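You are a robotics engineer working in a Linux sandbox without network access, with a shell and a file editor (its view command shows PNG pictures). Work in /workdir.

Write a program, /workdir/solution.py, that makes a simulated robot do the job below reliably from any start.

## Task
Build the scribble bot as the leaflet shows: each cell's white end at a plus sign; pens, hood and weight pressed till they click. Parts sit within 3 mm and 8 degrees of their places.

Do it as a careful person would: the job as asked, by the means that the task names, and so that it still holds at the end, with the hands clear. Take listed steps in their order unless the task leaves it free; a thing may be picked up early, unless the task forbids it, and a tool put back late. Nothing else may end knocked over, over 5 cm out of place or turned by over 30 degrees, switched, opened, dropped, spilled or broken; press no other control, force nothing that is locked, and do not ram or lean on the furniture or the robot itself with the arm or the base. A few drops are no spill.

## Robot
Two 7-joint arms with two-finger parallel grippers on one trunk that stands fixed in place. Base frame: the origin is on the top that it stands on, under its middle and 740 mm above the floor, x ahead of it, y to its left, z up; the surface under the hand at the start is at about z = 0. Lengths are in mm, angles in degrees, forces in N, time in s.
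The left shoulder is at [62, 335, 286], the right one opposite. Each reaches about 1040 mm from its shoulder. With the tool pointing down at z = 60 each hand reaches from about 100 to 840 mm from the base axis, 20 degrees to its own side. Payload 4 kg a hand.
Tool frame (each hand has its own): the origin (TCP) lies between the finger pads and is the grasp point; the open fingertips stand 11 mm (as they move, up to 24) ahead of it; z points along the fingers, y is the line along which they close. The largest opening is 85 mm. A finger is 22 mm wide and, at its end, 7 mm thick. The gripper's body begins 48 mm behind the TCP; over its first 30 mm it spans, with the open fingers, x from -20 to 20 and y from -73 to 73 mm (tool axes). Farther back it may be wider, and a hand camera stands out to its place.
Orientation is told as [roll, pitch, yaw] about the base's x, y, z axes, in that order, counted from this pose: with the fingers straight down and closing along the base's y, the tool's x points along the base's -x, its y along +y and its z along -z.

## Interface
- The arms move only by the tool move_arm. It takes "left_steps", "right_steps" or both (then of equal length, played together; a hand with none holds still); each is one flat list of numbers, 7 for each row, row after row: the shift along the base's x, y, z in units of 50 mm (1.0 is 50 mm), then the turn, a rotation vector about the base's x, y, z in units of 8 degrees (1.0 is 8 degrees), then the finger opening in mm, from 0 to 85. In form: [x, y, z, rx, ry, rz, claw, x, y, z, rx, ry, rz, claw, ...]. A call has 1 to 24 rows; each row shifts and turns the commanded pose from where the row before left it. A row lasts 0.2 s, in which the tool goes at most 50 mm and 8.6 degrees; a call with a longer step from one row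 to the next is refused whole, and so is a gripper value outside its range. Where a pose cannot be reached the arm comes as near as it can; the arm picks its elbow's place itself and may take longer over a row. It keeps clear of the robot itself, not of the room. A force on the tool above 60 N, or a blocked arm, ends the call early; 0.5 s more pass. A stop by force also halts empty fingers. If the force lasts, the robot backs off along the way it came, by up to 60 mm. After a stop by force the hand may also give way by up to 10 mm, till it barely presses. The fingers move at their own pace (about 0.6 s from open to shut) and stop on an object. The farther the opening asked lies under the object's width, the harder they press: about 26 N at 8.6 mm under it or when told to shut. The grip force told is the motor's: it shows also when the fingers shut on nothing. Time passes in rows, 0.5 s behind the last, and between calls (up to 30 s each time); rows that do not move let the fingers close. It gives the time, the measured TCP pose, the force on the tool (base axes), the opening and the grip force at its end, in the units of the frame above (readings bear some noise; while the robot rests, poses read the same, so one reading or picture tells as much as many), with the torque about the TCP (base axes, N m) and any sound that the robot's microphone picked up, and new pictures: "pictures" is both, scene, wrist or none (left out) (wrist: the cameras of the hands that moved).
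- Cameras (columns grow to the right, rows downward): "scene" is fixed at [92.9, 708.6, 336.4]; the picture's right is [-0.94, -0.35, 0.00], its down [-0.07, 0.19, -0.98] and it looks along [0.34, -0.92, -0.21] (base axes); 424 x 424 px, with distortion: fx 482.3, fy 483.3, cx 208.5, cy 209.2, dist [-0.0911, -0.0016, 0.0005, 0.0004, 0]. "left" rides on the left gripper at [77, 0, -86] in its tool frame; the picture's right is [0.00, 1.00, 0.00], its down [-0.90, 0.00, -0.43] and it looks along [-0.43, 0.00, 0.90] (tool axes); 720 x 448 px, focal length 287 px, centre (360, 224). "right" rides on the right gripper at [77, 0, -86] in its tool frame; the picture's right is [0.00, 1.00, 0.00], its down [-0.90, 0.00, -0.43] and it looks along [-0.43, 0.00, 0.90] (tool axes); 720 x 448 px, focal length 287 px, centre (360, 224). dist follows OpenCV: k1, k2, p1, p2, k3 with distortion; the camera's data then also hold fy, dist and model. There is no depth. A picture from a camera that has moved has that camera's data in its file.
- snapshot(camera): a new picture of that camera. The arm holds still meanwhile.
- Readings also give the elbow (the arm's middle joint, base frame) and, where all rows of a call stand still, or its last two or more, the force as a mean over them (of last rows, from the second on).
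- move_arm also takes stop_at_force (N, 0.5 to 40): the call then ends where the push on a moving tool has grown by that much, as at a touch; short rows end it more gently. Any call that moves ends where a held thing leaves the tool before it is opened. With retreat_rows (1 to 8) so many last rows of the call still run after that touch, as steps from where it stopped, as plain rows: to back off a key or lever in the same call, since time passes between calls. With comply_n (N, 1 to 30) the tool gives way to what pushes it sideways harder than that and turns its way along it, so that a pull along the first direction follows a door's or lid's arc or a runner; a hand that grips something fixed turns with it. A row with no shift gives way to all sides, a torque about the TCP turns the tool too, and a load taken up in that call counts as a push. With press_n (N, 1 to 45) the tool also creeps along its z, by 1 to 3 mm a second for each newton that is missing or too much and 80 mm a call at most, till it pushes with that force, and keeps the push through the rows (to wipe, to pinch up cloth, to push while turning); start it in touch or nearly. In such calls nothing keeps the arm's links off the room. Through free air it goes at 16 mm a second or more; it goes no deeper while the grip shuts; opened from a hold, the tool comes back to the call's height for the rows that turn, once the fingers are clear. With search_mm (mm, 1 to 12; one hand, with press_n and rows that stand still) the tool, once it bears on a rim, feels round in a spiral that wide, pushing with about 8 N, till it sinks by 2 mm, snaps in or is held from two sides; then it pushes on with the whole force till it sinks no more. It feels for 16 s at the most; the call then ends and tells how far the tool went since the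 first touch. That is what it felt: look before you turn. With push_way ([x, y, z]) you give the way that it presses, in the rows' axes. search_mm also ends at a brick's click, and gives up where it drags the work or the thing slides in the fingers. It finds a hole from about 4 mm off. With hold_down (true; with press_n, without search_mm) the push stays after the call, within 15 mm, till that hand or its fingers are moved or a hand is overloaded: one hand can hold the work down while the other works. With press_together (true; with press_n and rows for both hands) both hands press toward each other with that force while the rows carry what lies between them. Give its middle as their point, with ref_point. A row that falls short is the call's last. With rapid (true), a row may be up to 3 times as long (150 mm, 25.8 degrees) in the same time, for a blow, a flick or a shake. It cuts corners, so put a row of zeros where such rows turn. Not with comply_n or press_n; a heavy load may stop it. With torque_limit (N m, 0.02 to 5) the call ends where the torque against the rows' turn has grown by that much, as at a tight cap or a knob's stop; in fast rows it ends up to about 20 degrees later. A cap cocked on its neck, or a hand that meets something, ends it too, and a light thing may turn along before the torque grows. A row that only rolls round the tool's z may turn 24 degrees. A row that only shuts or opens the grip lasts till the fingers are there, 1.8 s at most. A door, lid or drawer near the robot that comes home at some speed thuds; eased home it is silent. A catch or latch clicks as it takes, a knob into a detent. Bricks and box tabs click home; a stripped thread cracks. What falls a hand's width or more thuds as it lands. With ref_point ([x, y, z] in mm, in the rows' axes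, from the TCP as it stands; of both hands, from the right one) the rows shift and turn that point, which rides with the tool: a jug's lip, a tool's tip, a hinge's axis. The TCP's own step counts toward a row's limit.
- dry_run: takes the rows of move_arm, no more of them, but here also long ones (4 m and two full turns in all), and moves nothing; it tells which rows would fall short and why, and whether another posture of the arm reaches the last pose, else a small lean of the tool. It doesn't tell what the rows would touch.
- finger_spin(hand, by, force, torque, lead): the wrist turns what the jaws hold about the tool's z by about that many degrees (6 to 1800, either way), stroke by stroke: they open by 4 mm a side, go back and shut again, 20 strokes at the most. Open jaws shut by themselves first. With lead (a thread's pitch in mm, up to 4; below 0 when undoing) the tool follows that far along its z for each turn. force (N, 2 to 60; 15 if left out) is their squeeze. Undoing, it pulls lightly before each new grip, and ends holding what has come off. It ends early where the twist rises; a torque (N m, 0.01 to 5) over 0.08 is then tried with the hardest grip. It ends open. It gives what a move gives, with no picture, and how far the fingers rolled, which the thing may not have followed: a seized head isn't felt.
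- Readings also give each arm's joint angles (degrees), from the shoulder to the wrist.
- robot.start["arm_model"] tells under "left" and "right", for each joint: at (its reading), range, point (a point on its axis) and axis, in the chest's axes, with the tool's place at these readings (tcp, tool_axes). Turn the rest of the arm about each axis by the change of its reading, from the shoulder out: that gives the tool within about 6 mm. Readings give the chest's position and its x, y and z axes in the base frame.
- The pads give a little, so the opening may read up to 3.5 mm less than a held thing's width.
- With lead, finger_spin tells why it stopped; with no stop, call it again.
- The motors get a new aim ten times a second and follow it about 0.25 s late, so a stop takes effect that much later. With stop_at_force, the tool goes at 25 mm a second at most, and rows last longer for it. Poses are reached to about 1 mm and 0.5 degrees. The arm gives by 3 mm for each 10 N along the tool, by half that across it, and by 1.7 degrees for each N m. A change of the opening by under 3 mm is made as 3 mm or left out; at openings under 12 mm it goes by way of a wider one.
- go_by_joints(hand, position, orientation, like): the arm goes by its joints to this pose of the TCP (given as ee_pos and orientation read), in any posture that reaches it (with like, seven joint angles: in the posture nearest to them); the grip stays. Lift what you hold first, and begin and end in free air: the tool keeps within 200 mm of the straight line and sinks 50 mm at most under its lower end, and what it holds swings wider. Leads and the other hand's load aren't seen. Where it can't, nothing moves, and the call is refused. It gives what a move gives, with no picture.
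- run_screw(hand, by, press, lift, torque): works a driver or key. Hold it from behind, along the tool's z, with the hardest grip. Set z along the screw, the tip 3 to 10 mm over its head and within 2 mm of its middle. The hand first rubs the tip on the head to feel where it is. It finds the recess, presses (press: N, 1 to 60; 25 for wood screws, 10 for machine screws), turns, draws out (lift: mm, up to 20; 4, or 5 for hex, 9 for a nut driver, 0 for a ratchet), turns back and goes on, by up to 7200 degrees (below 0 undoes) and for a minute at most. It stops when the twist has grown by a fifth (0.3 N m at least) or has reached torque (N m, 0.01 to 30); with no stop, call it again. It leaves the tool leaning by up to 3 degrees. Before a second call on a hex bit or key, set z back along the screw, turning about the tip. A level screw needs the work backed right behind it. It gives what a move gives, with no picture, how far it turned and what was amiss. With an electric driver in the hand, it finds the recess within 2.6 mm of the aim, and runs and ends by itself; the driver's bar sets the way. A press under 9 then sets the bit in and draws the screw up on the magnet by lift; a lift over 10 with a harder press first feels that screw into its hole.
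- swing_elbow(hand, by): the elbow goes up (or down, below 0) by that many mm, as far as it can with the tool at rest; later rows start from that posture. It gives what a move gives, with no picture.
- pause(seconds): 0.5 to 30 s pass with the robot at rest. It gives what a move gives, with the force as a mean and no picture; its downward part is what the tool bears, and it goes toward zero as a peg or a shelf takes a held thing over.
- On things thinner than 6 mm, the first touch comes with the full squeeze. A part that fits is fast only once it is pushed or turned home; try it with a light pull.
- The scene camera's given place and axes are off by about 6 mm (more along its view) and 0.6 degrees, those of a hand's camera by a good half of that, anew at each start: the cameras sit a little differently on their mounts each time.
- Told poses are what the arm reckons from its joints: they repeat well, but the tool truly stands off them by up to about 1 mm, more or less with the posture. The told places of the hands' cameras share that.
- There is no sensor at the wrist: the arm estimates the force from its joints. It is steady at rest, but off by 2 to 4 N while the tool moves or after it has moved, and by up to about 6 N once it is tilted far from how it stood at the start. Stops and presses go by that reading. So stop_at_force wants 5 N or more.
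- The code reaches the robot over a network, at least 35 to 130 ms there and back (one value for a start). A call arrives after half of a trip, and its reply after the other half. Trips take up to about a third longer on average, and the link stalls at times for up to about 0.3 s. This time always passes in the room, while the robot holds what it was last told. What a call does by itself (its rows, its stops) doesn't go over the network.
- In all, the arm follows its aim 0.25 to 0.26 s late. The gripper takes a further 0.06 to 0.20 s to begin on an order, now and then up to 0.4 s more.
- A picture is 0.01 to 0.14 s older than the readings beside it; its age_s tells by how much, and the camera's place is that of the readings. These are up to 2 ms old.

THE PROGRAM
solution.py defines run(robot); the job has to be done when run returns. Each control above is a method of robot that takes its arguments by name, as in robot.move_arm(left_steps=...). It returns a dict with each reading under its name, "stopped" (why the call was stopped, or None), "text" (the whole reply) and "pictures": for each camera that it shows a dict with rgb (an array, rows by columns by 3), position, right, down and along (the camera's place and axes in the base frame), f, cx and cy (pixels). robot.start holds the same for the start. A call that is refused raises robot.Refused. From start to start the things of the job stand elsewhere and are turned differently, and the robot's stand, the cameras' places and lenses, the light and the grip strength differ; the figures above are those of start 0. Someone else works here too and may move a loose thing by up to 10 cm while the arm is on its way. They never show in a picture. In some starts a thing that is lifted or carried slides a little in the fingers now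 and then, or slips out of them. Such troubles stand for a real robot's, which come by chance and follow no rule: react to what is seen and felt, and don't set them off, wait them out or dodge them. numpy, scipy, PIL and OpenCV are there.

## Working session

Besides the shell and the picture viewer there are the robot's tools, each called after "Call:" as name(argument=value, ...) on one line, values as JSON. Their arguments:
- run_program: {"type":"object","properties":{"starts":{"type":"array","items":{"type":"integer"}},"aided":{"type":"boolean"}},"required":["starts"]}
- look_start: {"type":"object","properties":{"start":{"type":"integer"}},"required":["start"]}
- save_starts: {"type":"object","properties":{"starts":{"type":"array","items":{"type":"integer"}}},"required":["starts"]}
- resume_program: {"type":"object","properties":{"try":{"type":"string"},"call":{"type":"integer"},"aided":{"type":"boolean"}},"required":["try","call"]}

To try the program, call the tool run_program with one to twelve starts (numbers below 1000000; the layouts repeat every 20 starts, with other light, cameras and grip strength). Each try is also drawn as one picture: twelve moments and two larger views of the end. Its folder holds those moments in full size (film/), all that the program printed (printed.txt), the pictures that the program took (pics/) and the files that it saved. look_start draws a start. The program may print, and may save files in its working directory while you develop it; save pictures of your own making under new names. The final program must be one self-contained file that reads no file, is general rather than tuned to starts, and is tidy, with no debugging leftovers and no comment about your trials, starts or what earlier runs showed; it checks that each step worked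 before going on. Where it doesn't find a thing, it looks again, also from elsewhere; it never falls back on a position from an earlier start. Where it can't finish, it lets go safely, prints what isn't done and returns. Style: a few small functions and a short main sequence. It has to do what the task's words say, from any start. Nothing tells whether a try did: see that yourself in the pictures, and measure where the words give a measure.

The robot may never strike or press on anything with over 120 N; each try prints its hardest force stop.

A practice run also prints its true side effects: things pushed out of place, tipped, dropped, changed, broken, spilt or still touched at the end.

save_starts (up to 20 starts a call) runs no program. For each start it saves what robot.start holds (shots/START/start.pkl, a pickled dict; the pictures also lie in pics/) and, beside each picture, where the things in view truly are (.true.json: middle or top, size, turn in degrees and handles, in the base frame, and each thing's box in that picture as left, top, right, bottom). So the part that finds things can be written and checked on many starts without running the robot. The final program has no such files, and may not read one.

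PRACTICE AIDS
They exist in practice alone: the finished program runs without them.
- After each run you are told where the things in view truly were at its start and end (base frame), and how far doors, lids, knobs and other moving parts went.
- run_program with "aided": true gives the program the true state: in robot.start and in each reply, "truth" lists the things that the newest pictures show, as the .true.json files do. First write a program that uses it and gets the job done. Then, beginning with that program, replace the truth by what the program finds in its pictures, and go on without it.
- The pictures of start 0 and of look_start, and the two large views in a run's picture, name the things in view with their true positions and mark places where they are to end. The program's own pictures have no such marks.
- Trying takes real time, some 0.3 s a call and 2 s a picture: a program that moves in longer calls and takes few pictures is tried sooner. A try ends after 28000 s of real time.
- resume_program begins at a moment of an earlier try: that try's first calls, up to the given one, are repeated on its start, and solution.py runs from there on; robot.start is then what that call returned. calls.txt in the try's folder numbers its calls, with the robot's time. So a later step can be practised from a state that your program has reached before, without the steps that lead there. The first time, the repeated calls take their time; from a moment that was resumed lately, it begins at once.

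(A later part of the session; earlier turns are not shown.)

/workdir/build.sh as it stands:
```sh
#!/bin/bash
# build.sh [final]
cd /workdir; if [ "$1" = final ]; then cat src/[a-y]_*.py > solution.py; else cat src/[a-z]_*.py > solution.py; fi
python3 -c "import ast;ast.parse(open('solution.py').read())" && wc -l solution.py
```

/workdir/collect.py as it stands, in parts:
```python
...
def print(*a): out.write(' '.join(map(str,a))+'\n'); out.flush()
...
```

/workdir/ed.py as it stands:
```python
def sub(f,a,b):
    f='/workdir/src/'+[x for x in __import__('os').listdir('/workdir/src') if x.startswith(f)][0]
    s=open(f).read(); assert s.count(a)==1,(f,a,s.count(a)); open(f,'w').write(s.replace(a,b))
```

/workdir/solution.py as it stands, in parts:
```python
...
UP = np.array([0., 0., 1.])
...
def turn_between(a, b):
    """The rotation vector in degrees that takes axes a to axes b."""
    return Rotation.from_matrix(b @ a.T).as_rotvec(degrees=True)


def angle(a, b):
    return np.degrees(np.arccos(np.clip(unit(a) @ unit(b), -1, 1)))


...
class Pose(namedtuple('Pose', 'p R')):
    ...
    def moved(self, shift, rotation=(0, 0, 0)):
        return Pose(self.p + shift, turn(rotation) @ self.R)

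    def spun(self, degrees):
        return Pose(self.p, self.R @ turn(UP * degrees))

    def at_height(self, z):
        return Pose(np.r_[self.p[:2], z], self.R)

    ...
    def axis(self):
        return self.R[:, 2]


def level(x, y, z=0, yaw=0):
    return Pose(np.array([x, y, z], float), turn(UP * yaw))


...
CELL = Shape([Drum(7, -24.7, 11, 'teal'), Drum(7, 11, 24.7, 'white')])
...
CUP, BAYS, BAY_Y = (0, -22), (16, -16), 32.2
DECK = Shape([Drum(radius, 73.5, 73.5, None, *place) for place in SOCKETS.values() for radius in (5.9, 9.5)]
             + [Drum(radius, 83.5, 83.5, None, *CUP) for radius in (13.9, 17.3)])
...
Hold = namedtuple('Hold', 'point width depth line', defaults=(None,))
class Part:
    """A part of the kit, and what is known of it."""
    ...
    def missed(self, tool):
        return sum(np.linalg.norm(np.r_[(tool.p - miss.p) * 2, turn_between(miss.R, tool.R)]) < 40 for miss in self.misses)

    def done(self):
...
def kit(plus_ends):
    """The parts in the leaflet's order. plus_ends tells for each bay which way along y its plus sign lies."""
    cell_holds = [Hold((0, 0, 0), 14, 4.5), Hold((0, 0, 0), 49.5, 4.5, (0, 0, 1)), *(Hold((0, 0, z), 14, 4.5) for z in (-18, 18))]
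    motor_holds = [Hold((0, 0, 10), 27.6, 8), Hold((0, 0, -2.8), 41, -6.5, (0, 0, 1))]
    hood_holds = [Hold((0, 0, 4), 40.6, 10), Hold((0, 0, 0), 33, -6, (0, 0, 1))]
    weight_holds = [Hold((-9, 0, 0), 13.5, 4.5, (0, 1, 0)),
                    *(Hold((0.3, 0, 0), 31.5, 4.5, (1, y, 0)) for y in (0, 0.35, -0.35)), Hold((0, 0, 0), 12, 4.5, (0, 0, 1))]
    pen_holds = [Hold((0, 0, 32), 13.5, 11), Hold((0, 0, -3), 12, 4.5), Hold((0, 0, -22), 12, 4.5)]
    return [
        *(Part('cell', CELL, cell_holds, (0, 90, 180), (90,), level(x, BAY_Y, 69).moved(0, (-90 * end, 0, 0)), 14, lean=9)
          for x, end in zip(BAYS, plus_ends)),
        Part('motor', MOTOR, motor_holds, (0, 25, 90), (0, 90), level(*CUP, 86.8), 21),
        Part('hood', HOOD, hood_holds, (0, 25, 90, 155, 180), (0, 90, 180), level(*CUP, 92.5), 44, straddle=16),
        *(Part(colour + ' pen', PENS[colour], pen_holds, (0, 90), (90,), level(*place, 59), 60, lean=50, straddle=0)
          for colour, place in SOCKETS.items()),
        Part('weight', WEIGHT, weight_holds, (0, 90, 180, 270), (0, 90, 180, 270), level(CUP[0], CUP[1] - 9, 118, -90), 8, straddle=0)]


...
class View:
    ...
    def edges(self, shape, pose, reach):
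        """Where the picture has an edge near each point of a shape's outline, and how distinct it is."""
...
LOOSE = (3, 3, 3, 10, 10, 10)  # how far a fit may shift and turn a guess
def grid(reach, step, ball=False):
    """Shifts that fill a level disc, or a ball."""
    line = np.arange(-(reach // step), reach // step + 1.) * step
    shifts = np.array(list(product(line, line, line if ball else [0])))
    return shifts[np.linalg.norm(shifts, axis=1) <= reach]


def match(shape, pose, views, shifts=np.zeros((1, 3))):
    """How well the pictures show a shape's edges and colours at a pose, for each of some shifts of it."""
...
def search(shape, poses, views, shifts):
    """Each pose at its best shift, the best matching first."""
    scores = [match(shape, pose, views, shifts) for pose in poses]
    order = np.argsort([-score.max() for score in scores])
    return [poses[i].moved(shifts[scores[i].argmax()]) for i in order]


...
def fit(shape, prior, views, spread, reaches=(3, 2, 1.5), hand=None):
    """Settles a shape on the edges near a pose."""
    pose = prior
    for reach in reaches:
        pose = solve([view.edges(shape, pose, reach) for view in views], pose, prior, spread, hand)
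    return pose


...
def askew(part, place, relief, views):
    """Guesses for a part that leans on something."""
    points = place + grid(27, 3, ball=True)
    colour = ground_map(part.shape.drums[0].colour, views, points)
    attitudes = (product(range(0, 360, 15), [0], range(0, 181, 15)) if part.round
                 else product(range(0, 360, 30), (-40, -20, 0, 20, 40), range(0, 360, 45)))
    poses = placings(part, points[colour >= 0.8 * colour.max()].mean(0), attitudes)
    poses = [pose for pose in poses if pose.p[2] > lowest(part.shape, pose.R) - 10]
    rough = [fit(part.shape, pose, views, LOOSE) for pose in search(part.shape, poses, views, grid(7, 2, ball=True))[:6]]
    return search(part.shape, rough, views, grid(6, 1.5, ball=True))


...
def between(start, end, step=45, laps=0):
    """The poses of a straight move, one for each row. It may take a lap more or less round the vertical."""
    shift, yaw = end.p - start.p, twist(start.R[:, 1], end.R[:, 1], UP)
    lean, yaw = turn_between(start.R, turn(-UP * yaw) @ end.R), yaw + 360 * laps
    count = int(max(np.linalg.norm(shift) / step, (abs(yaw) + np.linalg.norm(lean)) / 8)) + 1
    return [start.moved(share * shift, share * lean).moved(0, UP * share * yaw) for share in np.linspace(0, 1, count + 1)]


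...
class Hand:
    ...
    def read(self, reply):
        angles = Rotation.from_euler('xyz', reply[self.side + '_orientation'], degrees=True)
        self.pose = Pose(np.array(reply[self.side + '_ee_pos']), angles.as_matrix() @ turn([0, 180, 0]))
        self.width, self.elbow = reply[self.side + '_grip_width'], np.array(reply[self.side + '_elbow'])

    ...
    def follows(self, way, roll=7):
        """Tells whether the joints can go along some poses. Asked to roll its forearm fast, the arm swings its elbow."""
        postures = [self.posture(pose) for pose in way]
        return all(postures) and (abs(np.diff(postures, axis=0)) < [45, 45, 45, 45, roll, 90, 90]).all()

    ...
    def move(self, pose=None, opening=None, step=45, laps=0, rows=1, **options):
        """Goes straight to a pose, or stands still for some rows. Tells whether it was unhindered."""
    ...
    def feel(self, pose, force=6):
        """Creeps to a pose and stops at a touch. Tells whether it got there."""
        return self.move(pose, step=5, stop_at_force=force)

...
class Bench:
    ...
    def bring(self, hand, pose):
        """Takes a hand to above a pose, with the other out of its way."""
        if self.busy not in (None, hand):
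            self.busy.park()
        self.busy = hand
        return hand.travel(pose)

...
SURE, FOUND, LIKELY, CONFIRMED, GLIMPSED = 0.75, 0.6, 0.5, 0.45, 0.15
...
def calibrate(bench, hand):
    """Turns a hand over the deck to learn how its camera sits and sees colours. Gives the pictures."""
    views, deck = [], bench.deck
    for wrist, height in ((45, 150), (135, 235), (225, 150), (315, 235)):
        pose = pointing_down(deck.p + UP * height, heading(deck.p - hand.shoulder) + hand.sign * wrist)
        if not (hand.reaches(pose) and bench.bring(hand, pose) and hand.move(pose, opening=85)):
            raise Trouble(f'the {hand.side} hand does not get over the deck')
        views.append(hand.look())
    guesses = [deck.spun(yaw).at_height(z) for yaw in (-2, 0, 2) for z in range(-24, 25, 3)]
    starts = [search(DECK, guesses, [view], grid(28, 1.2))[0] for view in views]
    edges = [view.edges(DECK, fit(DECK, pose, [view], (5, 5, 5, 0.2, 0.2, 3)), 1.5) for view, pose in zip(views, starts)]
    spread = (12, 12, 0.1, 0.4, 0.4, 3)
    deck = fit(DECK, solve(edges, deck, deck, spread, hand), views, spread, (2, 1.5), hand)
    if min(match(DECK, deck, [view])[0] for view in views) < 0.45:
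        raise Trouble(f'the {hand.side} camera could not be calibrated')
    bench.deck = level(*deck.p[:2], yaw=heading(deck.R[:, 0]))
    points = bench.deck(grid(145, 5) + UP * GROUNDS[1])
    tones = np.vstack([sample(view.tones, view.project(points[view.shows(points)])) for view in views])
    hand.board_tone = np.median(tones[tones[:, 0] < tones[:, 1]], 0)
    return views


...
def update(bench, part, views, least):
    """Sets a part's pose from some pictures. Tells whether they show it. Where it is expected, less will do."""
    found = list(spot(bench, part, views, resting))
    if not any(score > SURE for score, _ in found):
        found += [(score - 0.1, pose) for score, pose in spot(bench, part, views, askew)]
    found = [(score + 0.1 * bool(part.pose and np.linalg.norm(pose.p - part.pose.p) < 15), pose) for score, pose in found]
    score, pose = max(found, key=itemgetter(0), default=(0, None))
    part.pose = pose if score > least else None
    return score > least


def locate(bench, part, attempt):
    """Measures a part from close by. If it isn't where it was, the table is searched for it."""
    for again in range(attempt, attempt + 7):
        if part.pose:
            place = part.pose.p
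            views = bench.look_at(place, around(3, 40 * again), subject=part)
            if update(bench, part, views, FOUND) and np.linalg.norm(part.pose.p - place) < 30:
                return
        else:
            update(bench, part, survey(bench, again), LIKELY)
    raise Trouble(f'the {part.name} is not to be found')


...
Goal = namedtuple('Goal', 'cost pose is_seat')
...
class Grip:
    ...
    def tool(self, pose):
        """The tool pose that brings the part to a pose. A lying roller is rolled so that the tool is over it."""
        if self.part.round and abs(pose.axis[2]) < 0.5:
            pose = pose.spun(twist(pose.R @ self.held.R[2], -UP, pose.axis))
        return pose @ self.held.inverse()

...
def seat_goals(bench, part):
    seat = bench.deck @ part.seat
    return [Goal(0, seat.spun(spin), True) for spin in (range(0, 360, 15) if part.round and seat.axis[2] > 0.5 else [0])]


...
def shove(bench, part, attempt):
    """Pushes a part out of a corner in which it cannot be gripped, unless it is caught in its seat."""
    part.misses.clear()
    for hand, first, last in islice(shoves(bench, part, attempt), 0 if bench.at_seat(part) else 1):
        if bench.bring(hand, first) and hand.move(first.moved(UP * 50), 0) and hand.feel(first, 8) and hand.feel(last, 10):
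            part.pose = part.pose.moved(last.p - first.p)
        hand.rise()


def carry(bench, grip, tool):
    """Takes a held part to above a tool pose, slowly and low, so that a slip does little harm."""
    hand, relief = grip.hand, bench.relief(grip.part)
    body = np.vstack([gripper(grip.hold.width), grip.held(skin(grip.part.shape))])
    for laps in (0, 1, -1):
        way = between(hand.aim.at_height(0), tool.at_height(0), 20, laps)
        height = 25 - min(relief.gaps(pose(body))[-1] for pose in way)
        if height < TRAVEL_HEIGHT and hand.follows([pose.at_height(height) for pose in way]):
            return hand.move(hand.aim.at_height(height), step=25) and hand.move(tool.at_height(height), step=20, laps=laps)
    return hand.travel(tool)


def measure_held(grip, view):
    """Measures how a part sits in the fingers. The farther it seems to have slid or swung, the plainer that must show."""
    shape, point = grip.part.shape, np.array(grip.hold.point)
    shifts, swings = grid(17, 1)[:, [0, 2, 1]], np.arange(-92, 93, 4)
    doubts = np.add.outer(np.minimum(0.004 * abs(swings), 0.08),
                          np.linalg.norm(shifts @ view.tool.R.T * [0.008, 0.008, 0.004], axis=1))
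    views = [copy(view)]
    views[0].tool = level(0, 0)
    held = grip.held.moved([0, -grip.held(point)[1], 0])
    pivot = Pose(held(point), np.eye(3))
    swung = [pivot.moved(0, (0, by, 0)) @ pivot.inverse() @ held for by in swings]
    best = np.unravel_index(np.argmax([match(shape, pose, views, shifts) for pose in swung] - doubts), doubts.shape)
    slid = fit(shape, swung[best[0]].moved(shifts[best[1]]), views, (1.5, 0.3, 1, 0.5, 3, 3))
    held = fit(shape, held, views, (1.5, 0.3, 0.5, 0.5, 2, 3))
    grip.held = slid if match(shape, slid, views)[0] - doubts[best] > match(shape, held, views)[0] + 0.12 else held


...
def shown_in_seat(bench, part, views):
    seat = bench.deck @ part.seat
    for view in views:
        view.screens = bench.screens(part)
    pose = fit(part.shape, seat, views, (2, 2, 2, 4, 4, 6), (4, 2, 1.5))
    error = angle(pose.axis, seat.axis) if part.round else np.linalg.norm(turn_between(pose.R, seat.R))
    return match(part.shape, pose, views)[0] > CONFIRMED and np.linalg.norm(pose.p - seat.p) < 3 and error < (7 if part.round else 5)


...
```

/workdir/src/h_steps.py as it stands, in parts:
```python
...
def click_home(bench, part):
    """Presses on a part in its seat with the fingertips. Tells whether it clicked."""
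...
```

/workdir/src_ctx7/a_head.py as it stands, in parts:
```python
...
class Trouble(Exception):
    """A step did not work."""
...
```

```bash
cd /workdir && python3 - <<'E'
from ed import sub
sub('b',"""        return sum(np.linalg.norm(np.r_[(tool.p - miss.p) * 2, turn_between(miss.R, tool.R)]) < 40 for miss in self.misses)
""","""        \"\"\"How often the fingers failed to take it from about this tool pose.\"\"\"
        return sum(np.linalg.norm(np.r_[(tool.p - miss.p) * 2, turn_between(miss.R, tool.R)]) < 40
                   for miss in self.misses)
""")
sub('b',"""    cell_holds = [Hold((0, 0, 0), 14, 4.5), Hold((0, 0, 0), 49.5, 4.5, (0, 0, 1)), *(Hold((0, 0, z), 14, 4.5) for z in (-18, 18))]
""","""    cell_holds = [Hold((0, 0, 0), 14, 4.5), Hold((0, 0, 0), 49.5, 4.5, (0, 0, 1)),
                  *(Hold((0, 0, z), 14, 4.5) for z in (-18, 18))]
""")
sub('b',"""    weight_holds = [Hold((-9, 0, 0), 13.5, 4.5, (0, 1, 0)),
                    *(Hold((0.3, 0, 0), 31.5, 4.5, (1, y, 0)) for y in (0, 0.35, -0.35)), Hold((0, 0, 0), 12, 4.5, (0, 0, 1))]
""","""    weight_holds = [Hold((-9, 0, 0), 13.5, 4.5, (0, 1, 0)),
                    *(Hold((0.3, 0, 0), 31.5, 4.5, (1, y, 0)) for y in (0, 0.35, -0.35)),
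                    Hold((0, 0, 0), 12, 4.5, (0, 0, 1))]
""")
sub('b',"""    return [
        *(Part('cell', CELL, cell_holds, (0, 90, 180), (90,), level(x, BAY_Y, 69).moved(0, (-90 * end, 0, 0)), 14, lean=9)
          for x, end in zip(BAYS, plus_ends)),
""","""    cell_seats = [level(x, BAY_Y, 69).moved(0, (-90 * end, 0, 0)) for x, end in zip(BAYS, plus_ends)]
    weight_seat = level(CUP[0], CUP[1] - 9, 118, -90)
    return [
        *(Part('cell', CELL, cell_holds, (0, 90, 180), (90,), seat, 14, lean=9) for seat in cell_seats),
""")
sub('b',"(0, 90, 180, 270), level(CUP[0], CUP[1] - 9, 118, -90), 8, straddle=0)]","(0, 90, 180, 270), weight_seat, 8, straddle=0)]")
sub('d',"""    rough = [fit(part.shape, pose, views, LOOSE) for pose in search(part.shape, poses, views, grid(7, 2, ball=True))[:6]]
    return search(part.shape, rough, views, grid(6, 1.5, ball=True))
""","""    best = search(part.shape, poses, views, grid(7, 2, ball=True))[:6]
    return search(part.shape, [fit(part.shape, pose, views, LOOSE) for pose in best], views, grid(6, 1.5, ball=True))
""")
sub('e',"""    return [start.moved(share * shift, share * lean).moved(0, UP * share * yaw) for share in np.linspace(0, 1, count + 1)]
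""","""    shares = np.linspace(0, 1, count + 1)
    return [start.moved(share * shift, share * lean).moved(0, UP * share * yaw) for share in shares]
""")
sub('e','''"""Tells whether the joints can go along some poses. Asked to roll its forearm fast, the arm swings its elbow."""''','''"""Tells whether the joints can go along some poses. A fast roll of the forearm would swing the elbow."""''')
sub('f',"""    edges = [view.edges(DECK, fit(DECK, pose, [view], (5, 5, 5, 0.2, 0.2, 3)), 1.5) for view, pose in zip(views, starts)]
""","""    edges = [view.edges(DECK, fit(DECK, pose, [view], (5, 5, 5, 0.2, 0.2, 3)), 1.5)
             for view, pose in zip(views, starts)]
""")
sub('f',"""    found = [(score + 0.1 * bool(part.pose and np.linalg.norm(pose.p - part.pose.p) < 15), pose) for score, pose in found]
""","""    if part.pose:
        found = [(score + 0.1 * (np.linalg.norm(pose.p - part.pose.p) < 15), pose) for score, pose in found]
""")
sub('g',"""    return [Goal(0, seat.spun(spin), True) for spin in (range(0, 360, 15) if part.round and seat.axis[2] > 0.5 else [0])]
""","""    spins = range(0, 360, 15) if part.round and seat.axis[2] > 0.5 else [0]
    return [Goal(0, seat.spun(spin), True) for spin in spins]
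""")
sub('h',"""        if bench.bring(hand, first) and hand.move(first.moved(UP * 50), 0) and hand.feel(first, 8) and hand.feel(last, 10):
""","""        if (bench.bring(hand, first) and hand.move(first.moved(UP * 50), opening=0)
                and hand.feel(first, 8) and hand.feel(last, 10)):
""")
sub('h',"""            return hand.move(hand.aim.at_height(height), step=25) and hand.move(tool.at_height(height), step=20, laps=laps)
""","""            return (hand.move(hand.aim.at_height(height), step=25)
                    and hand.move(tool.at_height(height), step=20, laps=laps))
""")
sub('h','''"""Measures how a part sits in the fingers. The farther it seems to have slid or swung, the plainer that must show."""''','''"""Measures how a part sits in the fingers. The farther it seems to have slipped, the plainer that must show."""''')
sub('h',"""    error = angle(pose.axis, seat.axis) if part.round else np.linalg.norm(turn_between(pose.R, seat.R))
    return match(part.shape, pose, views)[0] > CONFIRMED and np.linalg.norm(pose.p - seat.p) < 3 and error < (7 if part.round else 5)
""","""    straight = angle(pose.axis, seat.axis) < 7 if part.round else np.linalg.norm(turn_between(pose.R, seat.R)) < 5
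    return straight and np.linalg.norm(pose.p - seat.p) < 3 and match(part.shape, pose, views)[0] > CONFIRMED
""")
E
./build.sh final; awk 'length>120{print FILENAME":"FNR": "length}' src/[a-y]_*.py
python3 - <<'E'
import ast,re,collections
s=open('/workdir/solution.py').read(); t=ast.parse(s)
names=[]
for n in ast.walk(t):
    if isinstance(n,(ast.FunctionDef,ast.ClassDef)): names.append(n.name)
    elif isinstance(n,(ast.Import,ast.ImportFrom)): names+=[a.asname or a.name for a in n.names]
    elif isinstance(n,ast.Name) and isinstance(n.ctx,ast.Store): names.append(n.id)
    elif isinstance(n,ast.Attribute) and isinstance(n.ctx,ast.Store): names.append(n.attr)
print([n for n in set(names) if len(re.findall(r'\b'+n+r'\b',s))<2])
# unused locals / args
for f in ast.walk(t):
    if isinstance(f,ast.FunctionDef):
        st={n.id for n in ast.walk(f) if isinstance(n,ast.Name) and isinstance(n.ctx,ast.Store)}|{a.arg for a in f.args.args}
        ld={n.id for n in ast.walk(f) if isinstance(n,ast.Name) and isinstance(n.ctx,ast.Load)}
        if st-ld-{'_','self'}: print(f.name,st-ld-{'_','self'})
E
python3 -c "import solution"
```

```text
1248 solution.py
['run', '__call__', '__matmul__']
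askew {'relief'}
```

```bash
cd /workdir && grep -l "click_home -> False" runs/*/out.txt; grep -h "click_home ->" runs/0{18,19,2}*/out.txt | awk '{print $4}' | sort | uniq -c; ls runs | tail -30; df -h . | tail -1
```

```text
runs/024_start12/out.txt
      1 False
    178 True
020_start2
021_start1
022_start11
022_start12
022_start13
022_start2
022_start7
022_start8
023_start61
023_start62
023_start63
023_start67
023_start68
023_start70
023_start71
023_start72
023_start73
023_start74
023_start76
023_start77
024_start1
024_start12
024_start3
024_start8
025_start10
025_start14
025_start15
025_start5
025_start76
025_start77
/dev/vda        252G  8.0G   74G  10% /
```

```bash
cd /workdir && python3 - <<'E'
from ed import sub
sub('b',"        self.pose, self.seated, self.clicked = None, False, False\n","        self.pose, self.seated = None, False\n")
sub('b',"""
    def done(self):
        return self.seated and (self.clicked or self.straddle is None)
""","")
sub('f',"if part.done() and part.round","if part.seated and part.round")
sub('h',"""            part.pose, part.seated = bench.deck @ part.seat, True
            part.clicked = part.straddle is not None and click_home(bench, part)
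            return
""","""            part.pose = bench.deck @ part.seat
            if part.straddle is not None and not click_home(bench, part):
                raise Trouble(f'the {part.name} does not click')
            part.seated = True
            return
""")
sub('h',"if not part.done()]","if not part.seated]")
E
grep -n "done()\|\.clicked" src/*.py; ./build.sh final; python3 -c "import solution"
```

```text
src/h_steps.py:102:    return bench.clicked() or hand.pose.p[2] - tool.p[2] < slack and grip.firm()
src/h_steps.py:158:        if not bench.clicked() and bench.bring(hand, tool) and hand.move(tool.moved(UP * 40), part.straddle):
src/h_steps.py:161:                if not bench.clicked():
src/h_steps.py:164:    return bench.clicked()
src/h_steps.py:180:        if bench.clicked() or bench.at_seat(part) and in_seat(bench, part):
1247 solution.py
```

Call:
run_program(starts=[100,101,102,103,104,105,106,107,108,109,110,111])

```text
start 100: the program ran to its end; ended at 1091 s after 647 calls; force stops 0; side effects: none; picture: runs/026_start100/film.png
truly, at the start (base frame, mm): round cell middle [300.0, 177.0, 19.0], turned 159.0 degrees; round cell middle [261.0, 22.0, 19.0], turned -129.0 degrees; shaker motor middle [405.0, -245.0, 41.0], turned -164.0 degrees; red felt pen middle [385.0, 215.0, 57.0], turned -90.0 degrees; blue felt pen middle [385.0, 160.0, 57.0], turned -90.0 degrees; green felt pen middle [385.0, 105.0, 57.0], turned -90.0 degrees; motor hood middle [380.0, -348.0, 29.0], turned 31.0 degrees; wobble weight middle [255.0, -282.0, 18.0], turned 150.0 degrees; bot leaflet middle [595.0, -71.0, 133.0], turned -90.0 degrees; bot deck middle [330.0, -57.0, 71.0], turned -90.0 degrees; blue project board middle [330.0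, -50.0, 31.0], turned -90.0 degrees; green club t-shirt middle [619.0, 360.0, 35.0], its own corners (two of the hem, then the upper outer ends) [[538.0, 365.0, 2.0], [614.0, 383.0, 1.0], [635.0, 262.0, 1.0], [558.0, 433.0, 3.0]], the middle of its top edge [710.0, 308.0, 2.0], 17% lying open
truly, at the end (base frame, mm): round cell middle [346.0, -18.0, 69.0], turned 90.0 degrees; round cell middle [314.0, -18.0, 69.0], turned -91.0 degrees; red felt pen middle [282.0, -1.0, 59.0], turned 76.0 degrees; blue felt pen middle [378.0, -2.0, 59.0], turned 151.0 degrees; green felt pen middle [329.0, -112.0, 59.0], turned -31.0 degrees; motor hood middle [330.0, -72.0, 93.0], turned 31.0 degrees; wobble weight middle [330.0, -81.0, 118.0], turned -90.0 degrees; bot deck middle [330.0, -57.0, 71.0], turned -90.0 degrees; blue project board middle [330.0, -50.0, 31.0], turned -90.0 degrees; green club t-shirt middle [619.0, 360.0, 35.0], its own corners (two of the hem, then the upper outer ends) [[538.0, 365.0, 2.0], [614.0, 383.0, 1.0], [635.0, 262.0, 1.0], [558.0, 433.0, 3.0]], the middle of its top edge [710.0, 308.0, 2.0], 17% lying open; bot leaflet middle [595.0, -71.0, 133.0], turned -90.0 degrees
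The scribble bot is built.

start 101: the program ran to its end; ended at 1101 s after 643 calls; force stops 0; side effects: none; picture: runs/026_start101/film.png
truly, at the start (base frame, mm): round cell middle [304.0, 255.0, 20.0], turned 168.0 degrees; round cell middle [263.0, 121.0, 19.0], turned 175.0 degrees; shaker motor middle [320.0, 151.0, 41.0], turned -25.0 degrees; red felt pen middle [385.0, 265.0, 57.0], turned -90.0 degrees; blue felt pen middle [385.0, 210.0, 57.0], turned -90.0 degrees; green felt pen middle [385.0, 155.0, 57.0], turned -90.0 degrees; motor hood middle [415.0, -298.0, 29.0], turned -144.0 degrees; wobble weight middle [216.0, -24.0, 18.0], turned -2.0 degrees; bot leaflet middle [595.0, -7.0, 133.0], turned -89.0 degrees; bot deck middle [330.0, -7.0, 71.0], turned -90.0 degrees; blue project board middle [330.0, 0.0, 31.0], turned -90.0 degrees; green club t-shirt middle [619.0, 410.0, 35.0], its own corners (two of the hem, then the upper outer ends) [[538.0, 415.0, 2.0], [614.0, 433.0, 1.0], [635.0, 312.0, 1.0], [558.0, 483.0, 3.0]], the middle of its top edge [710.0, 358.0, 2.0], 17% lying open
truly, at the end (base frame, mm): round cell middle [315.0, 33.0, 69.0], turned -90.0 degrees; round cell middle [347.0, 32.0, 69.0], turned 90.0 degrees; shaker motor middle [330.0, -22.0, 91.0], turned -60.0 degrees; red felt pen middle [282.0, 48.0, 59.0], turned 42.0 degrees; blue felt pen middle [378.0, 48.0, 59.0], turned 33.0 degrees; green felt pen middle [330.0, -62.0, 59.0], turned 148.0 degrees; motor hood middle [330.0, -22.0, 93.0], turned 0.0 degrees; wobble weight middle [330.0, -31.0, 118.0], turned -90.0 degrees; bot deck middle [330.0, -7.0, 71.0], turned -90.0 degrees; blue project board middle [330.0, 0.0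, 31.0], turned -90.0 degrees; blue club t-shirt middle [620.0, -412.0, 37.0], its own corners (two of the hem, then the upper outer ends) [[632.0, -479.0, 2.0], [602.0, -435.0, 2.0], [611.0, -302.0, 1.0], [684.0, -426.0, 5.0]], the middle of its top edge [627.0, -375.0, 56.0], 17% lying open; bot leaflet middle [595.0, -7.0, 133.0], turned -89.0 degrees
The scribble bot is built.

start 102: the program ran to its end; ended at 1249 s after 725 calls; force stops 0; side effects: none; picture: runs/026_start102/film.png
truly, at the start (base frame, mm): round cell middle [420.0, 232.0, 19.0], turned -75.0 degrees; round cell middle [231.0, 190.0, 19.0], turned 121.0 degrees; shaker motor middle [466.0, -119.0, 41.0], turned -151.0 degrees; red felt pen middle [385.0, 265.0, 57.0], turned -90.0 degrees; blue felt pen middle [385.0, 210.0, 57.0], turned -90.0 degrees; green felt pen middle [385.0, 155.0, 57.0], turned -90.0 degrees; motor hood middle [456.0, -267.0, 29.0], turned -68.0 degrees; wobble weight middle [204.0, -33.0, 18.0], turned 44.0 degrees; bot deck middle [330.0, -7.0, 71.0], turned -90.0 degrees; bot leaflet middle [607.0, -4.0, 133.0], turned -93.0 degrees; blue project board middle [330.0, 0.0, 31.0], turned -90.0 degrees; green club t-shirt middle [619.0, 410.0, 35.0], its own corners (two of the hem, then the upper outer ends) [[538.0, 415.0, 2.0], [614.0, 433.0, 1.0], [635.0, 312.0, 1.0], [558.0, 483.0, 3.0]], the middle of its top edge [710.0, 358.0, 2.0], 17% lying open
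truly, at the end (base frame, mm): round cell middle [315.0, 31.0, 69.0], turned -90.0 degrees; round cell middle [347.0, 32.0, 69.0], turned 90.0 degrees; red felt pen middle [282.0, 48.0, 59.0], turned -44.0 degrees; blue felt pen middle [378.0, 48.0, 59.0], turned -164.0 degrees; green felt pen middle [330.0, -62.0, 59.0], turned -60.0 degrees; motor hood middle [330.0, -22.0, 93.0], turned -111.0 degrees; wobble weight middle [330.0, -31.0, 118.0], turned -90.0 degrees; bot deck middle [330.0, -7.0, 71.0], turned -90.0 degrees; blue project board middle [330.0, 0.0, 31.0], turned -90.0 degrees; blue club t-shirt middle [620.0, -412.0, 37.0], its own corners (two of the hem, then the upper outer ends) [[632.0, -479.0, 2.0], [602.0, -435.0, 2.0], [611.0, -302.0, 1.0], [684.0, -426.0, 5.0]], the middle of its top edge [627.0, -375.0, 56.0], 17% lying open; bot leaflet middle [607.0, -4.0, 133.0], turned -93.0 degrees
The scribble bot is built.

start 103: the program ran to its end; ended at 1128 s after 638 calls; force stops 0; side effects: none; picture: runs/026_start103/film.png
truly, at the start (base frame, mm): round cell middle [319.0, 324.0, 19.0], turned -116.0 degrees; round cell middle [257.0, 178.0, 19.0], turned -148.0 degrees; shaker motor middle [437.0, 59.0, 41.0], turned 121.0 degrees; red felt pen middle [385.0, 365.0, 57.0], turned -90.0 degrees; blue felt pen middle [385.0, 310.0, 57.0], turned -90.0 degrees; green felt pen middle [385.0, 255.0, 57.0], turned -90.0 degrees; motor hood middle [264.0, -4.0, 29.0], turned -169.0 degrees; wobble weight middle [292.0, -144.0, 18.0], turned 173.0 degrees; bot leaflet middle [602.0, 134.0, 133.0], turned -91.0 degrees; bot deck middle [330.0, 93.0, 71.0], turned -90.0 degrees; blue project board middle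 [330.0, 100.0, 31.0], turned -90.0 degrees; green club t-shirt middle [619.0, 510.0, 35.0], its own corners (two of the hem, then the upper outer ends) [[538.0, 515.0, 2.0], [614.0, 533.0, 1.0], [635.0, 412.0, 1.0], [558.0, 583.0, 3.0]], the middle of its top edge [711.0, 458.0, 2.0], 17% lying open
truly, at the end (base frame, mm): round cell middle [347.0, 132.0, 69.0], turned 90.0 degrees; round cell middle [315.0, 131.0, 69.0], turned -90.0 degrees; red felt pen middle [282.0, 148.0, 59.0], turned -179.0 degrees; blue felt pen middle [378.0, 148.0, 59.0], turned 149.0 degrees; green felt pen middle [330.0, 38.0, 59.0], turned -180.0 degrees; motor hood middle [330.0, 78.0, 93.0], turned 26.0 degrees; wobble weight middle [331.0, 68.0, 118.0], turned -89.0 degrees; bot deck middle [330.0, 93.0, 71.0], turned -90.0 degrees; blue project board middle [330.0, 100.0, 31.0], turned -90.0 degrees; blue club t-shirt middle [620.0, -312.0, 37.0], its own corners (two of the hem, then the upper outer ends) [[632.0, -380.0, 2.0], [602.0, -335.0, 2.0], [610.0, -202.0, 1.0], [683.0, -326.0, 5.0]], the middle of its top edge [627.0, -275.0, 56.0], 17% lying open; bot leaflet middle [602.0, 134.0, 133.0], turned -91.0 degrees
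The scribble bot is built.

start 104: the program ran to its end; ended at 1417 s after 757 calls; force stops 0; side effects: none; picture: runs/026_start104/film.png
truly, at the start (base frame, mm): round cell middle [275.0, 255.0, 19.0], turned -90.0 degrees; round cell middle [197.0, 237.0, 19.0], turned 118.0 degrees; shaker motor middle [349.0, -143.0, 41.0], turned -80.0 degrees; red felt pen middle [385.0, 265.0, 57.0], turned -90.0 degrees; blue felt pen middle [385.0, 210.0, 57.0], turned -90.0 degrees; green felt pen middle [385.0, 155.0, 57.0], turned -90.0 degrees; motor hood middle [291.0, -260.0, 29.0], turned 76.0 degrees; wobble weight middle [247.0, 27.0, 18.0], turned -94.0 degrees; bot deck middle [330.0, -7.0, 71.0], turned -90.0 degrees; bot leaflet middle [600.0, 0.0, 133.0], turned -90.0 degrees; blue project board middle [330.0, 0.0, 31.0], turned -90.0 degrees; blue club t-shirt middle [620.0, -412.0, 37.0], its own corners (two of the hem, then the upper outer ends) [[632.0, -479.0, 2.0], [602.0, -435.0, 2.0], [611.0, -302.0, 1.0], [684.0, -426.0, 5.0]], the middle of its top edge [627.0, -375.0, 56.0], 17% lying open
truly, at the end (base frame, mm): round cell middle [314.0, 32.0, 69.0], turned -89.0 degrees; round cell middle [346.0, 32.0, 69.0], turned 91.0 degrees; shaker motor middle [331.0, -22.0, 91.0], turned 93.0 degrees; red felt pen middle [282.0, 47.0, 59.0], turned -28.0 degrees; blue felt pen middle [378.0, 48.0, 59.0], turned -59.0 degrees; green felt pen middle [331.0, -62.0, 59.0], turned 155.0 degrees; motor hood middle [331.0, -22.0, 93.0], turned -96.0 degrees; wobble weight middle [331.0, -32.0, 118.0], turned -89.0 degrees; bot deck middle [330.0, -7.0, 71.0], turned -89.0 degrees; blue project board middle [330.0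, 0.0, 31.0], turned -90.0 degrees; blue club t-shirt middle [620.0, -412.0, 37.0], its own corners (two of the hem, then the upper outer ends) [[632.0, -479.0, 2.0], [602.0, -435.0, 2.0], [611.0, -302.0, 1.0], [684.0, -426.0, 5.0]], the middle of its top edge [627.0, -375.0, 56.0], 17% lying open; bot leaflet middle [600.0, 0.0, 133.0], turned -90.0 degrees
The scribble bot is built.

start 105: the program ran to its end; ended at 1191 s after 707 calls; force stops 0; side effects: none; picture: runs/026_start105/film.png
truly, at the start (base frame, mm): round cell middle [153.0, 282.0, 19.0], turned -74.0 degrees; round cell middle [151.0, 182.0, 19.0], turned 24.0 degrees; shaker motor middle [395.0, 84.0, 41.0], turned -68.0 degrees; red felt pen middle [335.0, 315.0, 57.0], turned -90.0 degrees; blue felt pen middle [335.0, 260.0, 57.0], turned -90.0 degrees; green felt pen middle [335.0, 205.0, 57.0], turned -90.0 degrees; motor hood middle [418.0, -214.0, 29.0], turned 45.0 degrees; wobble weight middle [224.0, -43.0, 18.0], turned 31.0 degrees; green club t-shirt middle [569.0, 460.0, 35.0], its own corners (two of the hem, then the upper outer ends) [[488.0, 465.0, 2.0], [564.0, 483.0, 1.0], [585.0, 362.0, 1.0], [508.0, 533.0, 3.0]], the middle of its top edge [661.0, 408.0, 2.0], 17% lying open; bot leaflet middle [557.0, 63.0, 133.0], turned -93.0 degrees; bot deck middle [280.0, 43.0, 71.0], turned -90.0 degrees; blue project board middle [280.0, 50.0, 31.0], turned -90.0 degrees
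truly, at the end (base frame, mm): round cell middle [296.0, 82.0, 69.0], turned 90.0 degrees; round cell middle [265.0, 82.0, 69.0], turned -90.0 degrees; red felt pen middle [232.0, 98.0, 59.0], turned 165.0 degrees; blue felt pen middle [328.0, 98.0, 59.0], turned 82.0 degrees; green felt pen middle [280.0, -12.0, 59.0], turned 101.0 degrees; motor hood middle [280.0, 28.0, 93.0], turned -135.0 degrees; wobble weight middle [281.0, 19.0, 118.0], turned -90.0 degrees; bot deck middle [280.0, 43.0, 71.0], turned -90.0 degrees; blue club t-shirt middle [570.0, -362.0, 37.0], its own corners (two of the hem, then the upper outer ends) [[582.0, -430.0, 2.0], [552.0, -385.0, 2.0], [560.0, -252.0, 1.0], [633.0, -376.0, 5.0]], the middle of its top edge [577.0, -325.0, 56.0], 17% lying open; blue project board middle [280.0, 50.0, 31.0], turned -90.0 degrees; bot leaflet middle [557.0, 63.0, 133.0], turned -93.0 degrees
The scribble bot is built.

start 106: the program ran to its end; ended at 1126 s after 634 calls; force stops 0; side effects: none; picture: runs/026_start106/film.png
truly, at the start (base frame, mm): round cell middle [225.0, 305.0, 19.0], turned -90.0 degrees; round cell middle [202.0, 231.0, 19.0], turned -79.0 degrees; shaker motor middle [281.0, 166.0, 41.0], turned -22.0 degrees; red felt pen middle [335.0, 315.0, 57.0], turned -90.0 degrees; blue felt pen middle [335.0, 260.0, 57.0], turned -90.0 degrees; green felt pen middle [335.0, 205.0, 57.0], turned -90.0 degrees; motor hood middle [200.0, 42.0, 29.0], turned -129.0 degrees; wobble weight middle [310.0, -183.0, 18.0], turned 131.0 degrees; bot leaflet middle [562.0, 133.0, 133.0], turned -90.0 degrees; bot deck middle [280.0, 43.0, 71.0], turned -90.0 degrees; blue project board middle [280.0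, 50.0, 31.0], turned -90.0 degrees; green club t-shirt middle [569.0, 460.0, 35.0], its own corners (two of the hem, then the upper outer ends) [[488.0, 465.0, 2.0], [564.0, 483.0, 1.0], [585.0, 362.0, 1.0], [508.0, 533.0, 3.0]], the middle of its top edge [660.0, 408.0, 2.0], 17% lying open
truly, at the end (base frame, mm): round cell middle [264.0, 82.0, 69.0], turned -91.0 degrees; round cell middle [297.0, 82.0, 69.0], turned 90.0 degrees; shaker motor middle [280.0, 29.0, 91.0], turned 92.0 degrees; red felt pen middle [232.0, 99.0, 59.0], turned -1.0 degrees; blue felt pen middle [328.0, 98.0, 59.0], turned -59.0 degrees; green felt pen middle [280.0, -12.0, 59.0], turned -121.0 degrees; motor hood middle [280.0, 28.0, 93.0], turned -160.0 degrees; wobble weight middle [280.0, 19.0, 118.0], turned -90.0 degrees; bot deck middle [280.0, 43.0, 71.0], turned -90.0 degrees; green club t-shirt middle [569.0, 460.0, 35.0], its own corners (two of the hem, then the upper outer ends) [[488.0, 465.0, 2.0], [564.0, 483.0, 1.0], [585.0, 362.0, 1.0], [508.0, 533.0, 3.0]], the middle of its top edge [660.0, 408.0, 2.0], 17% lying open; blue project board middle [280.0, 50.0, 31.0], turned -90.0 degrees; bot leaflet middle [562.0, 133.0, 133.0], turned -90.0 degrees
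The scribble bot is built.

start 107: the program ran to its end; ended at 1712 s after 882 calls; force stops 0; side effects: none; picture: runs/026_start107/film.png
truly, at the start (base frame, mm): round cell middle [240.0, 317.0, 19.0], turned 131.0 degrees; round cell middle [212.0, 240.0, 19.0], turned -162.0 degrees; shaker motor middle [464.0, -144.0, 41.0], turned 37.0 degrees; red felt pen middle [385.0, 315.0, 57.0], turned -90.0 degrees; blue felt pen middle [385.0, 260.0, 57.0], turned -90.0 degrees; green felt pen middle [385.0, 205.0, 57.0], turned -90.0 degrees; motor hood middle [145.0, -145.0, 20.0], turned -90.0 degrees; wobble weight middle [270.0, -239.0, 18.0], turned -117.0 degrees; bot deck middle [330.0, 43.0, 71.0], turned -90.0 degrees; blue project board middle [330.0, 50.0, 31.0], turned -90.0 degrees; bot leaflet middle [607.0, 30.0, 133.0], turned -90.0 degrees; green club t-shirt middle [619.0, 460.0, 35.0], its own corners (two of the hem, then the upper outer ends) [[538.0, 465.0, 2.0], [614.0, 483.0, 1.0], [635.0, 362.0, 1.0], [558.0, 533.0, 3.0]], the middle of its top edge [711.0, 408.0, 2.0], 17% lying open
truly, at the end (base frame, mm): round cell middle [314.0, 82.0, 69.0], turned -91.0 degrees; round cell middle [347.0, 83.0, 69.0], turned 90.0 degrees; shaker motor middle [331.0, 28.0, 91.0], turned 16.0 degrees; red felt pen middle [282.0, 98.0, 59.0], turned 104.0 degrees; blue felt pen middle [378.0, 98.0, 59.0], turned -149.0 degrees; green felt pen middle [330.0, -12.0, 59.0], turned -106.0 degrees; motor hood middle [330.0, 28.0, 93.0], turned -51.0 degrees; wobble weight middle [331.0, 19.0, 118.0], turned -90.0 degrees; bot deck middle [330.0, 43.0, 71.0], turned -90.0 degrees; blue project board middle [330.0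, 50.0, 31.0], turned -90.0 degrees; blue club t-shirt middle [620.0, -362.0, 37.0], its own corners (two of the hem, then the upper outer ends) [[632.0, -430.0, 2.0], [602.0, -385.0, 2.0], [610.0, -252.0, 1.0], [683.0, -376.0, 5.0]], the middle of its top edge [627.0, -325.0, 56.0], 17% lying open; bot leaflet middle [607.0, 30.0, 133.0], turned -90.0 degrees
The scribble bot is built.

start 108: the program ran to its end; ended at 1178 s after 652 calls; force stops 0; side effects: none; picture: runs/026_start108/film.png
truly, at the start (base frame, mm): round cell middle [207.0, 240.0, 19.0], turned -14.0 degrees; round cell middle [219.0, 169.0, 19.0], turned 12.0 degrees; shaker motor middle [315.0, -198.0, 41.0], turned -46.0 degrees; red felt pen middle [385.0, 265.0, 57.0], turned -90.0 degrees; blue felt pen middle [385.0, 210.0, 57.0], turned -90.0 degrees; green felt pen middle [385.0, 155.0, 57.0], turned -90.0 degrees; motor hood middle [296.0, -287.0, 29.0], turned -79.0 degrees; wobble weight middle [217.0, -172.0, 18.0], turned -29.0 degrees; bot deck middle [330.0, -7.0, 71.0], turned -90.0 degrees; bot leaflet middle [608.0, 12.0, 133.0], turned -91.0 degrees; blue project board middle [330.0, 0.0, 31.0], turned -90.0 degrees; green club t-shirt middle [619.0, 410.0, 35.0], its own corners (two of the hem, then the upper outer ends) [[538.0, 415.0, 2.0], [614.0, 433.0, 1.0], [635.0, 312.0, 1.0], [558.0, 483.0, 3.0]], the middle of its top edge [710.0, 358.0, 2.0], 17% lying open; blue club t-shirt middle [620.0, -412.0, 37.0], its own corners (two of the hem, then the upper outer ends) [[632.0, -479.0, 2.0], [602.0, -435.0, 2.0], [611.0, -302.0, 1.0], [684.0, -426.0, 5.0]], the middle of its top edge [627.0, -375.0, 56.0], 17% lying open
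truly, at the end (base frame, mm): round cell middle [347.0, 32.0, 69.0], turned 90.0 degrees; round cell middle [314.0, 32.0, 69.0], turned -90.0 degrees; red felt pen middle [282.0, 48.0, 59.0], turned -178.0 degrees; blue felt pen middle [378.0, 48.0, 59.0], turned -149.0 degrees; green felt pen middle [330.0, -62.0, 59.0], turned 13.0 degrees; motor hood middle [330.0, -22.0, 93.0], turned 125.0 degrees; wobble weight middle [331.0, -31.0, 118.0], turned -89.0 degrees; bot deck middle [330.0, -7.0, 71.0], turned -90.0 degrees; blue project board middle [330.0, 0.0, 31.0], turned -90.0 degrees; blue club t-shirt middle [620.0, -412.0, 37.0], its own corners (two of the hem, then the upper outer ends) [[632.0, -479.0, 2.0], [602.0, -435.0, 2.0], [611.0, -302.0, 1.0], [684.0, -426.0, 5.0]], the middle of its top edge [627.0, -375.0, 56.0], 17% lying open; bot leaflet middle [608.0, 12.0, 133.0], turned -91.0 degrees
The scribble bot is built.

start 109: the program ran to its end; ended at 1300 s after 714 calls; force stops 0; side effects: none; picture: runs/026_start109/film.png
truly, at the start (base frame, mm): round cell middle [239.0, 251.0, 19.0], turned -64.0 degrees; round cell middle [249.0, 136.0, 19.0], turned -86.0 degrees; shaker motor middle [284.0, -134.0, 41.0], turned -34.0 degrees; red felt pen middle [385.0, 265.0, 57.0], turned -90.0 degrees; blue felt pen middle [385.0, 210.0, 57.0], turned -90.0 degrees; green felt pen middle [385.0, 155.0, 57.0], turned -90.0 degrees; motor hood middle [144.0, -203.0, 20.0], turned 88.0 degrees; wobble weight middle [209.0, -137.0, 18.0], turned 2.0 degrees; bot deck middle [330.0, -7.0, 71.0], turned -90.0 degrees; blue project board middle [330.0, 0.0, 31.0], turned -90.0 degrees; bot leaflet middle [606.0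, -5.0, 133.0], turned -87.0 degrees
truly, at the end (base frame, mm): round cell middle [346.0, 32.0, 69.0], turned 90.0 degrees; round cell middle [314.0, 31.0, 69.0], turned -90.0 degrees; shaker motor middle [331.0, -23.0, 91.0], turned -5.0 degrees; red felt pen middle [282.0, 48.0, 59.0], turned 14.0 degrees; blue felt pen middle [378.0, 48.0, 59.0], turned -60.0 degrees; green felt pen middle [330.0, -62.0, 59.0], turned -166.0 degrees; motor hood middle [330.0, -22.0, 93.0], turned 161.0 degrees; wobble weight middle [331.0, -32.0, 118.0], turned -90.0 degrees; bot deck middle [330.0, -7.0, 71.0], turned -90.0 degrees; blue project board middle [330.0, 0.0, 31.0], turned -90.0 degrees; blue club t-shirt middle [620.0, -412.0, 37.0], its own corners (two of the hem, then the upper outer ends) [[632.0, -480.0, 2.0], [602.0, -435.0, 2.0], [610.0, -302.0, 1.0], [683.0, -426.0, 5.0]], the middle of its top edge [627.0, -375.0, 56.0], 17% lying open; bot leaflet middle [606.0, -5.0, 133.0], turned -87.0 degrees
The scribble bot is built.

start 110: the program ran to its end; ended at 1705 s after 945 calls; force stops 0; side effects: none; picture: runs/026_start110/film.png
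truly, at the start (base frame, mm): round cell middle [421.0, 275.0, 19.0], turned 104.0 degrees; round cell middle [257.0, 187.0, 19.0], turned 47.0 degrees; shaker motor middle [427.0, -116.0, 41.0], turned 76.0 degrees; red felt pen middle [385.0, 265.0, 57.0], turned -90.0 degrees; blue felt pen middle [385.0, 210.0, 57.0], turned -90.0 degrees; green felt pen middle [385.0, 155.0, 57.0], turned -90.0 degrees; motor hood middle [339.0, -273.0, 29.0], turned -99.0 degrees; wobble weight middle [164.0, -160.0, 7.0], turned 105.0 degrees; bot deck middle [330.0, -7.0, 71.0], turned -90.0 degrees; bot leaflet middle [604.0, 45.0, 133.0], turned -89.0 degrees; blue project board middle [330.0, 0.0, 31.0], turned -90.0 degrees; green club t-shirt middle [619.0, 410.0, 35.0], its own corners (two of the hem, then the upper outer ends) [[538.0, 415.0, 2.0], [614.0, 433.0, 1.0], [635.0, 312.0, 1.0], [558.0, 483.0, 3.0]], the middle of its top edge [711.0, 358.0, 2.0], 17% lying open; blue club t-shirt middle [620.0, -412.0, 37.0], its own corners (two of the hem, then the upper outer ends) [[632.0, -480.0, 2.0], [602.0, -435.0, 2.0], [610.0, -302.0, 1.0], [683.0, -426.0, 5.0]], the middle of its top edge [627.0, -375.0, 56.0], 17% lying open
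truly, at the end (base frame, mm): round cell middle [314.0, 32.0, 69.0], turned -91.0 degrees; round cell middle [347.0, 32.0, 69.0], turned 90.0 degrees; red felt pen middle [282.0, 48.0, 59.0], turned -164.0 degrees; blue felt pen middle [378.0, 48.0, 59.0], turned -139.0 degrees; green felt pen middle [330.0, -62.0, 59.0], turned 1.0 degrees; motor hood middle [330.0, -22.0, 93.0], turned -152.0 degrees; wobble weight middle [331.0, -31.0, 118.0], turned -89.0 degrees; bot deck middle [330.0, -7.0, 71.0], turned -90.0 degrees; blue project board middle [330.0, 0.0, 31.0], turned -90.0 degrees; green club t-shirt middle [619.0, 410.0, 35.0], its own corners (two of the hem, then the upper outer ends) [[538.0, 415.0, 2.0], [614.0, 433.0, 1.0], [635.0, 312.0, 1.0], [558.0, 483.0, 3.0]], the middle of its top edge [711.0, 358.0, 2.0], 17% lying open; bot leaflet middle [604.0, 45.0, 133.0], turned -89.0 degrees
The scribble bot is built.

start 111: the program ran to its end; ended at 1302 s after 686 calls; force stops 0; side effects: none; picture: runs/026_start111/film.png
truly, at the start (base frame, mm): round cell middle [229.0, 169.0, 19.0], turned 39.0 degrees; round cell middle [202.0, 68.0, 19.0], turned 58.0 degrees; shaker motor middle [511.0, -176.0, 14.0], turned 101.0 degrees; red felt pen middle [385.0, 265.0, 57.0], turned -90.0 degrees; blue felt pen middle [385.0, 210.0, 57.0], turned -90.0 degrees; green felt pen middle [385.0, 155.0, 57.0], turned -90.0 degrees; motor hood middle [213.0, -31.0, 29.0], turned 134.0 degrees; wobble weight middle [457.0, -253.0, 18.0], turned -32.0 degrees; bot deck middle [330.0, -7.0, 71.0], turned -90.0 degrees; bot leaflet middle [607.0, 61.0, 133.0], turned -87.0 degrees; blue project board middle [330.0, 0.0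, 31.0], turned -90.0 degrees; blue club t-shirt middle [620.0, -412.0, 37.0], its own corners (two of the hem, then the upper outer ends) [[632.0, -479.0, 2.0], [602.0, -435.0, 2.0], [611.0, -302.0, 1.0], [684.0, -426.0, 5.0]], the middle of its top edge [627.0, -375.0, 56.0], 17% lying open
truly, at the end (base frame, mm): round cell middle [346.0, 32.0, 69.0], turned 90.0 degrees; round cell middle [314.0, 31.0, 69.0], turned -90.0 degrees; shaker motor middle [331.0, -22.0, 91.0], turned -93.0 degrees; red felt pen middle [282.0, 48.0, 59.0], turned 105.0 degrees; blue felt pen middle [378.0, 48.0, 59.0], turned -90.0 degrees; green felt pen middle [330.0, -62.0, 59.0], turned 61.0 degrees; motor hood middle [330.0, -22.0, 93.0], turned -61.0 degrees; wobble weight middle [331.0, -31.0, 118.0], turned -89.0 degrees; bot deck middle [330.0, -7.0, 71.0], turned -90.0 degrees; blue project board middle [330.0, 0.0, 31.0], turned -90.0 degrees; bot leaflet middle [607.0, 61.0, 133.0], turned -87.0 degrees
The scribble bot is built.
```

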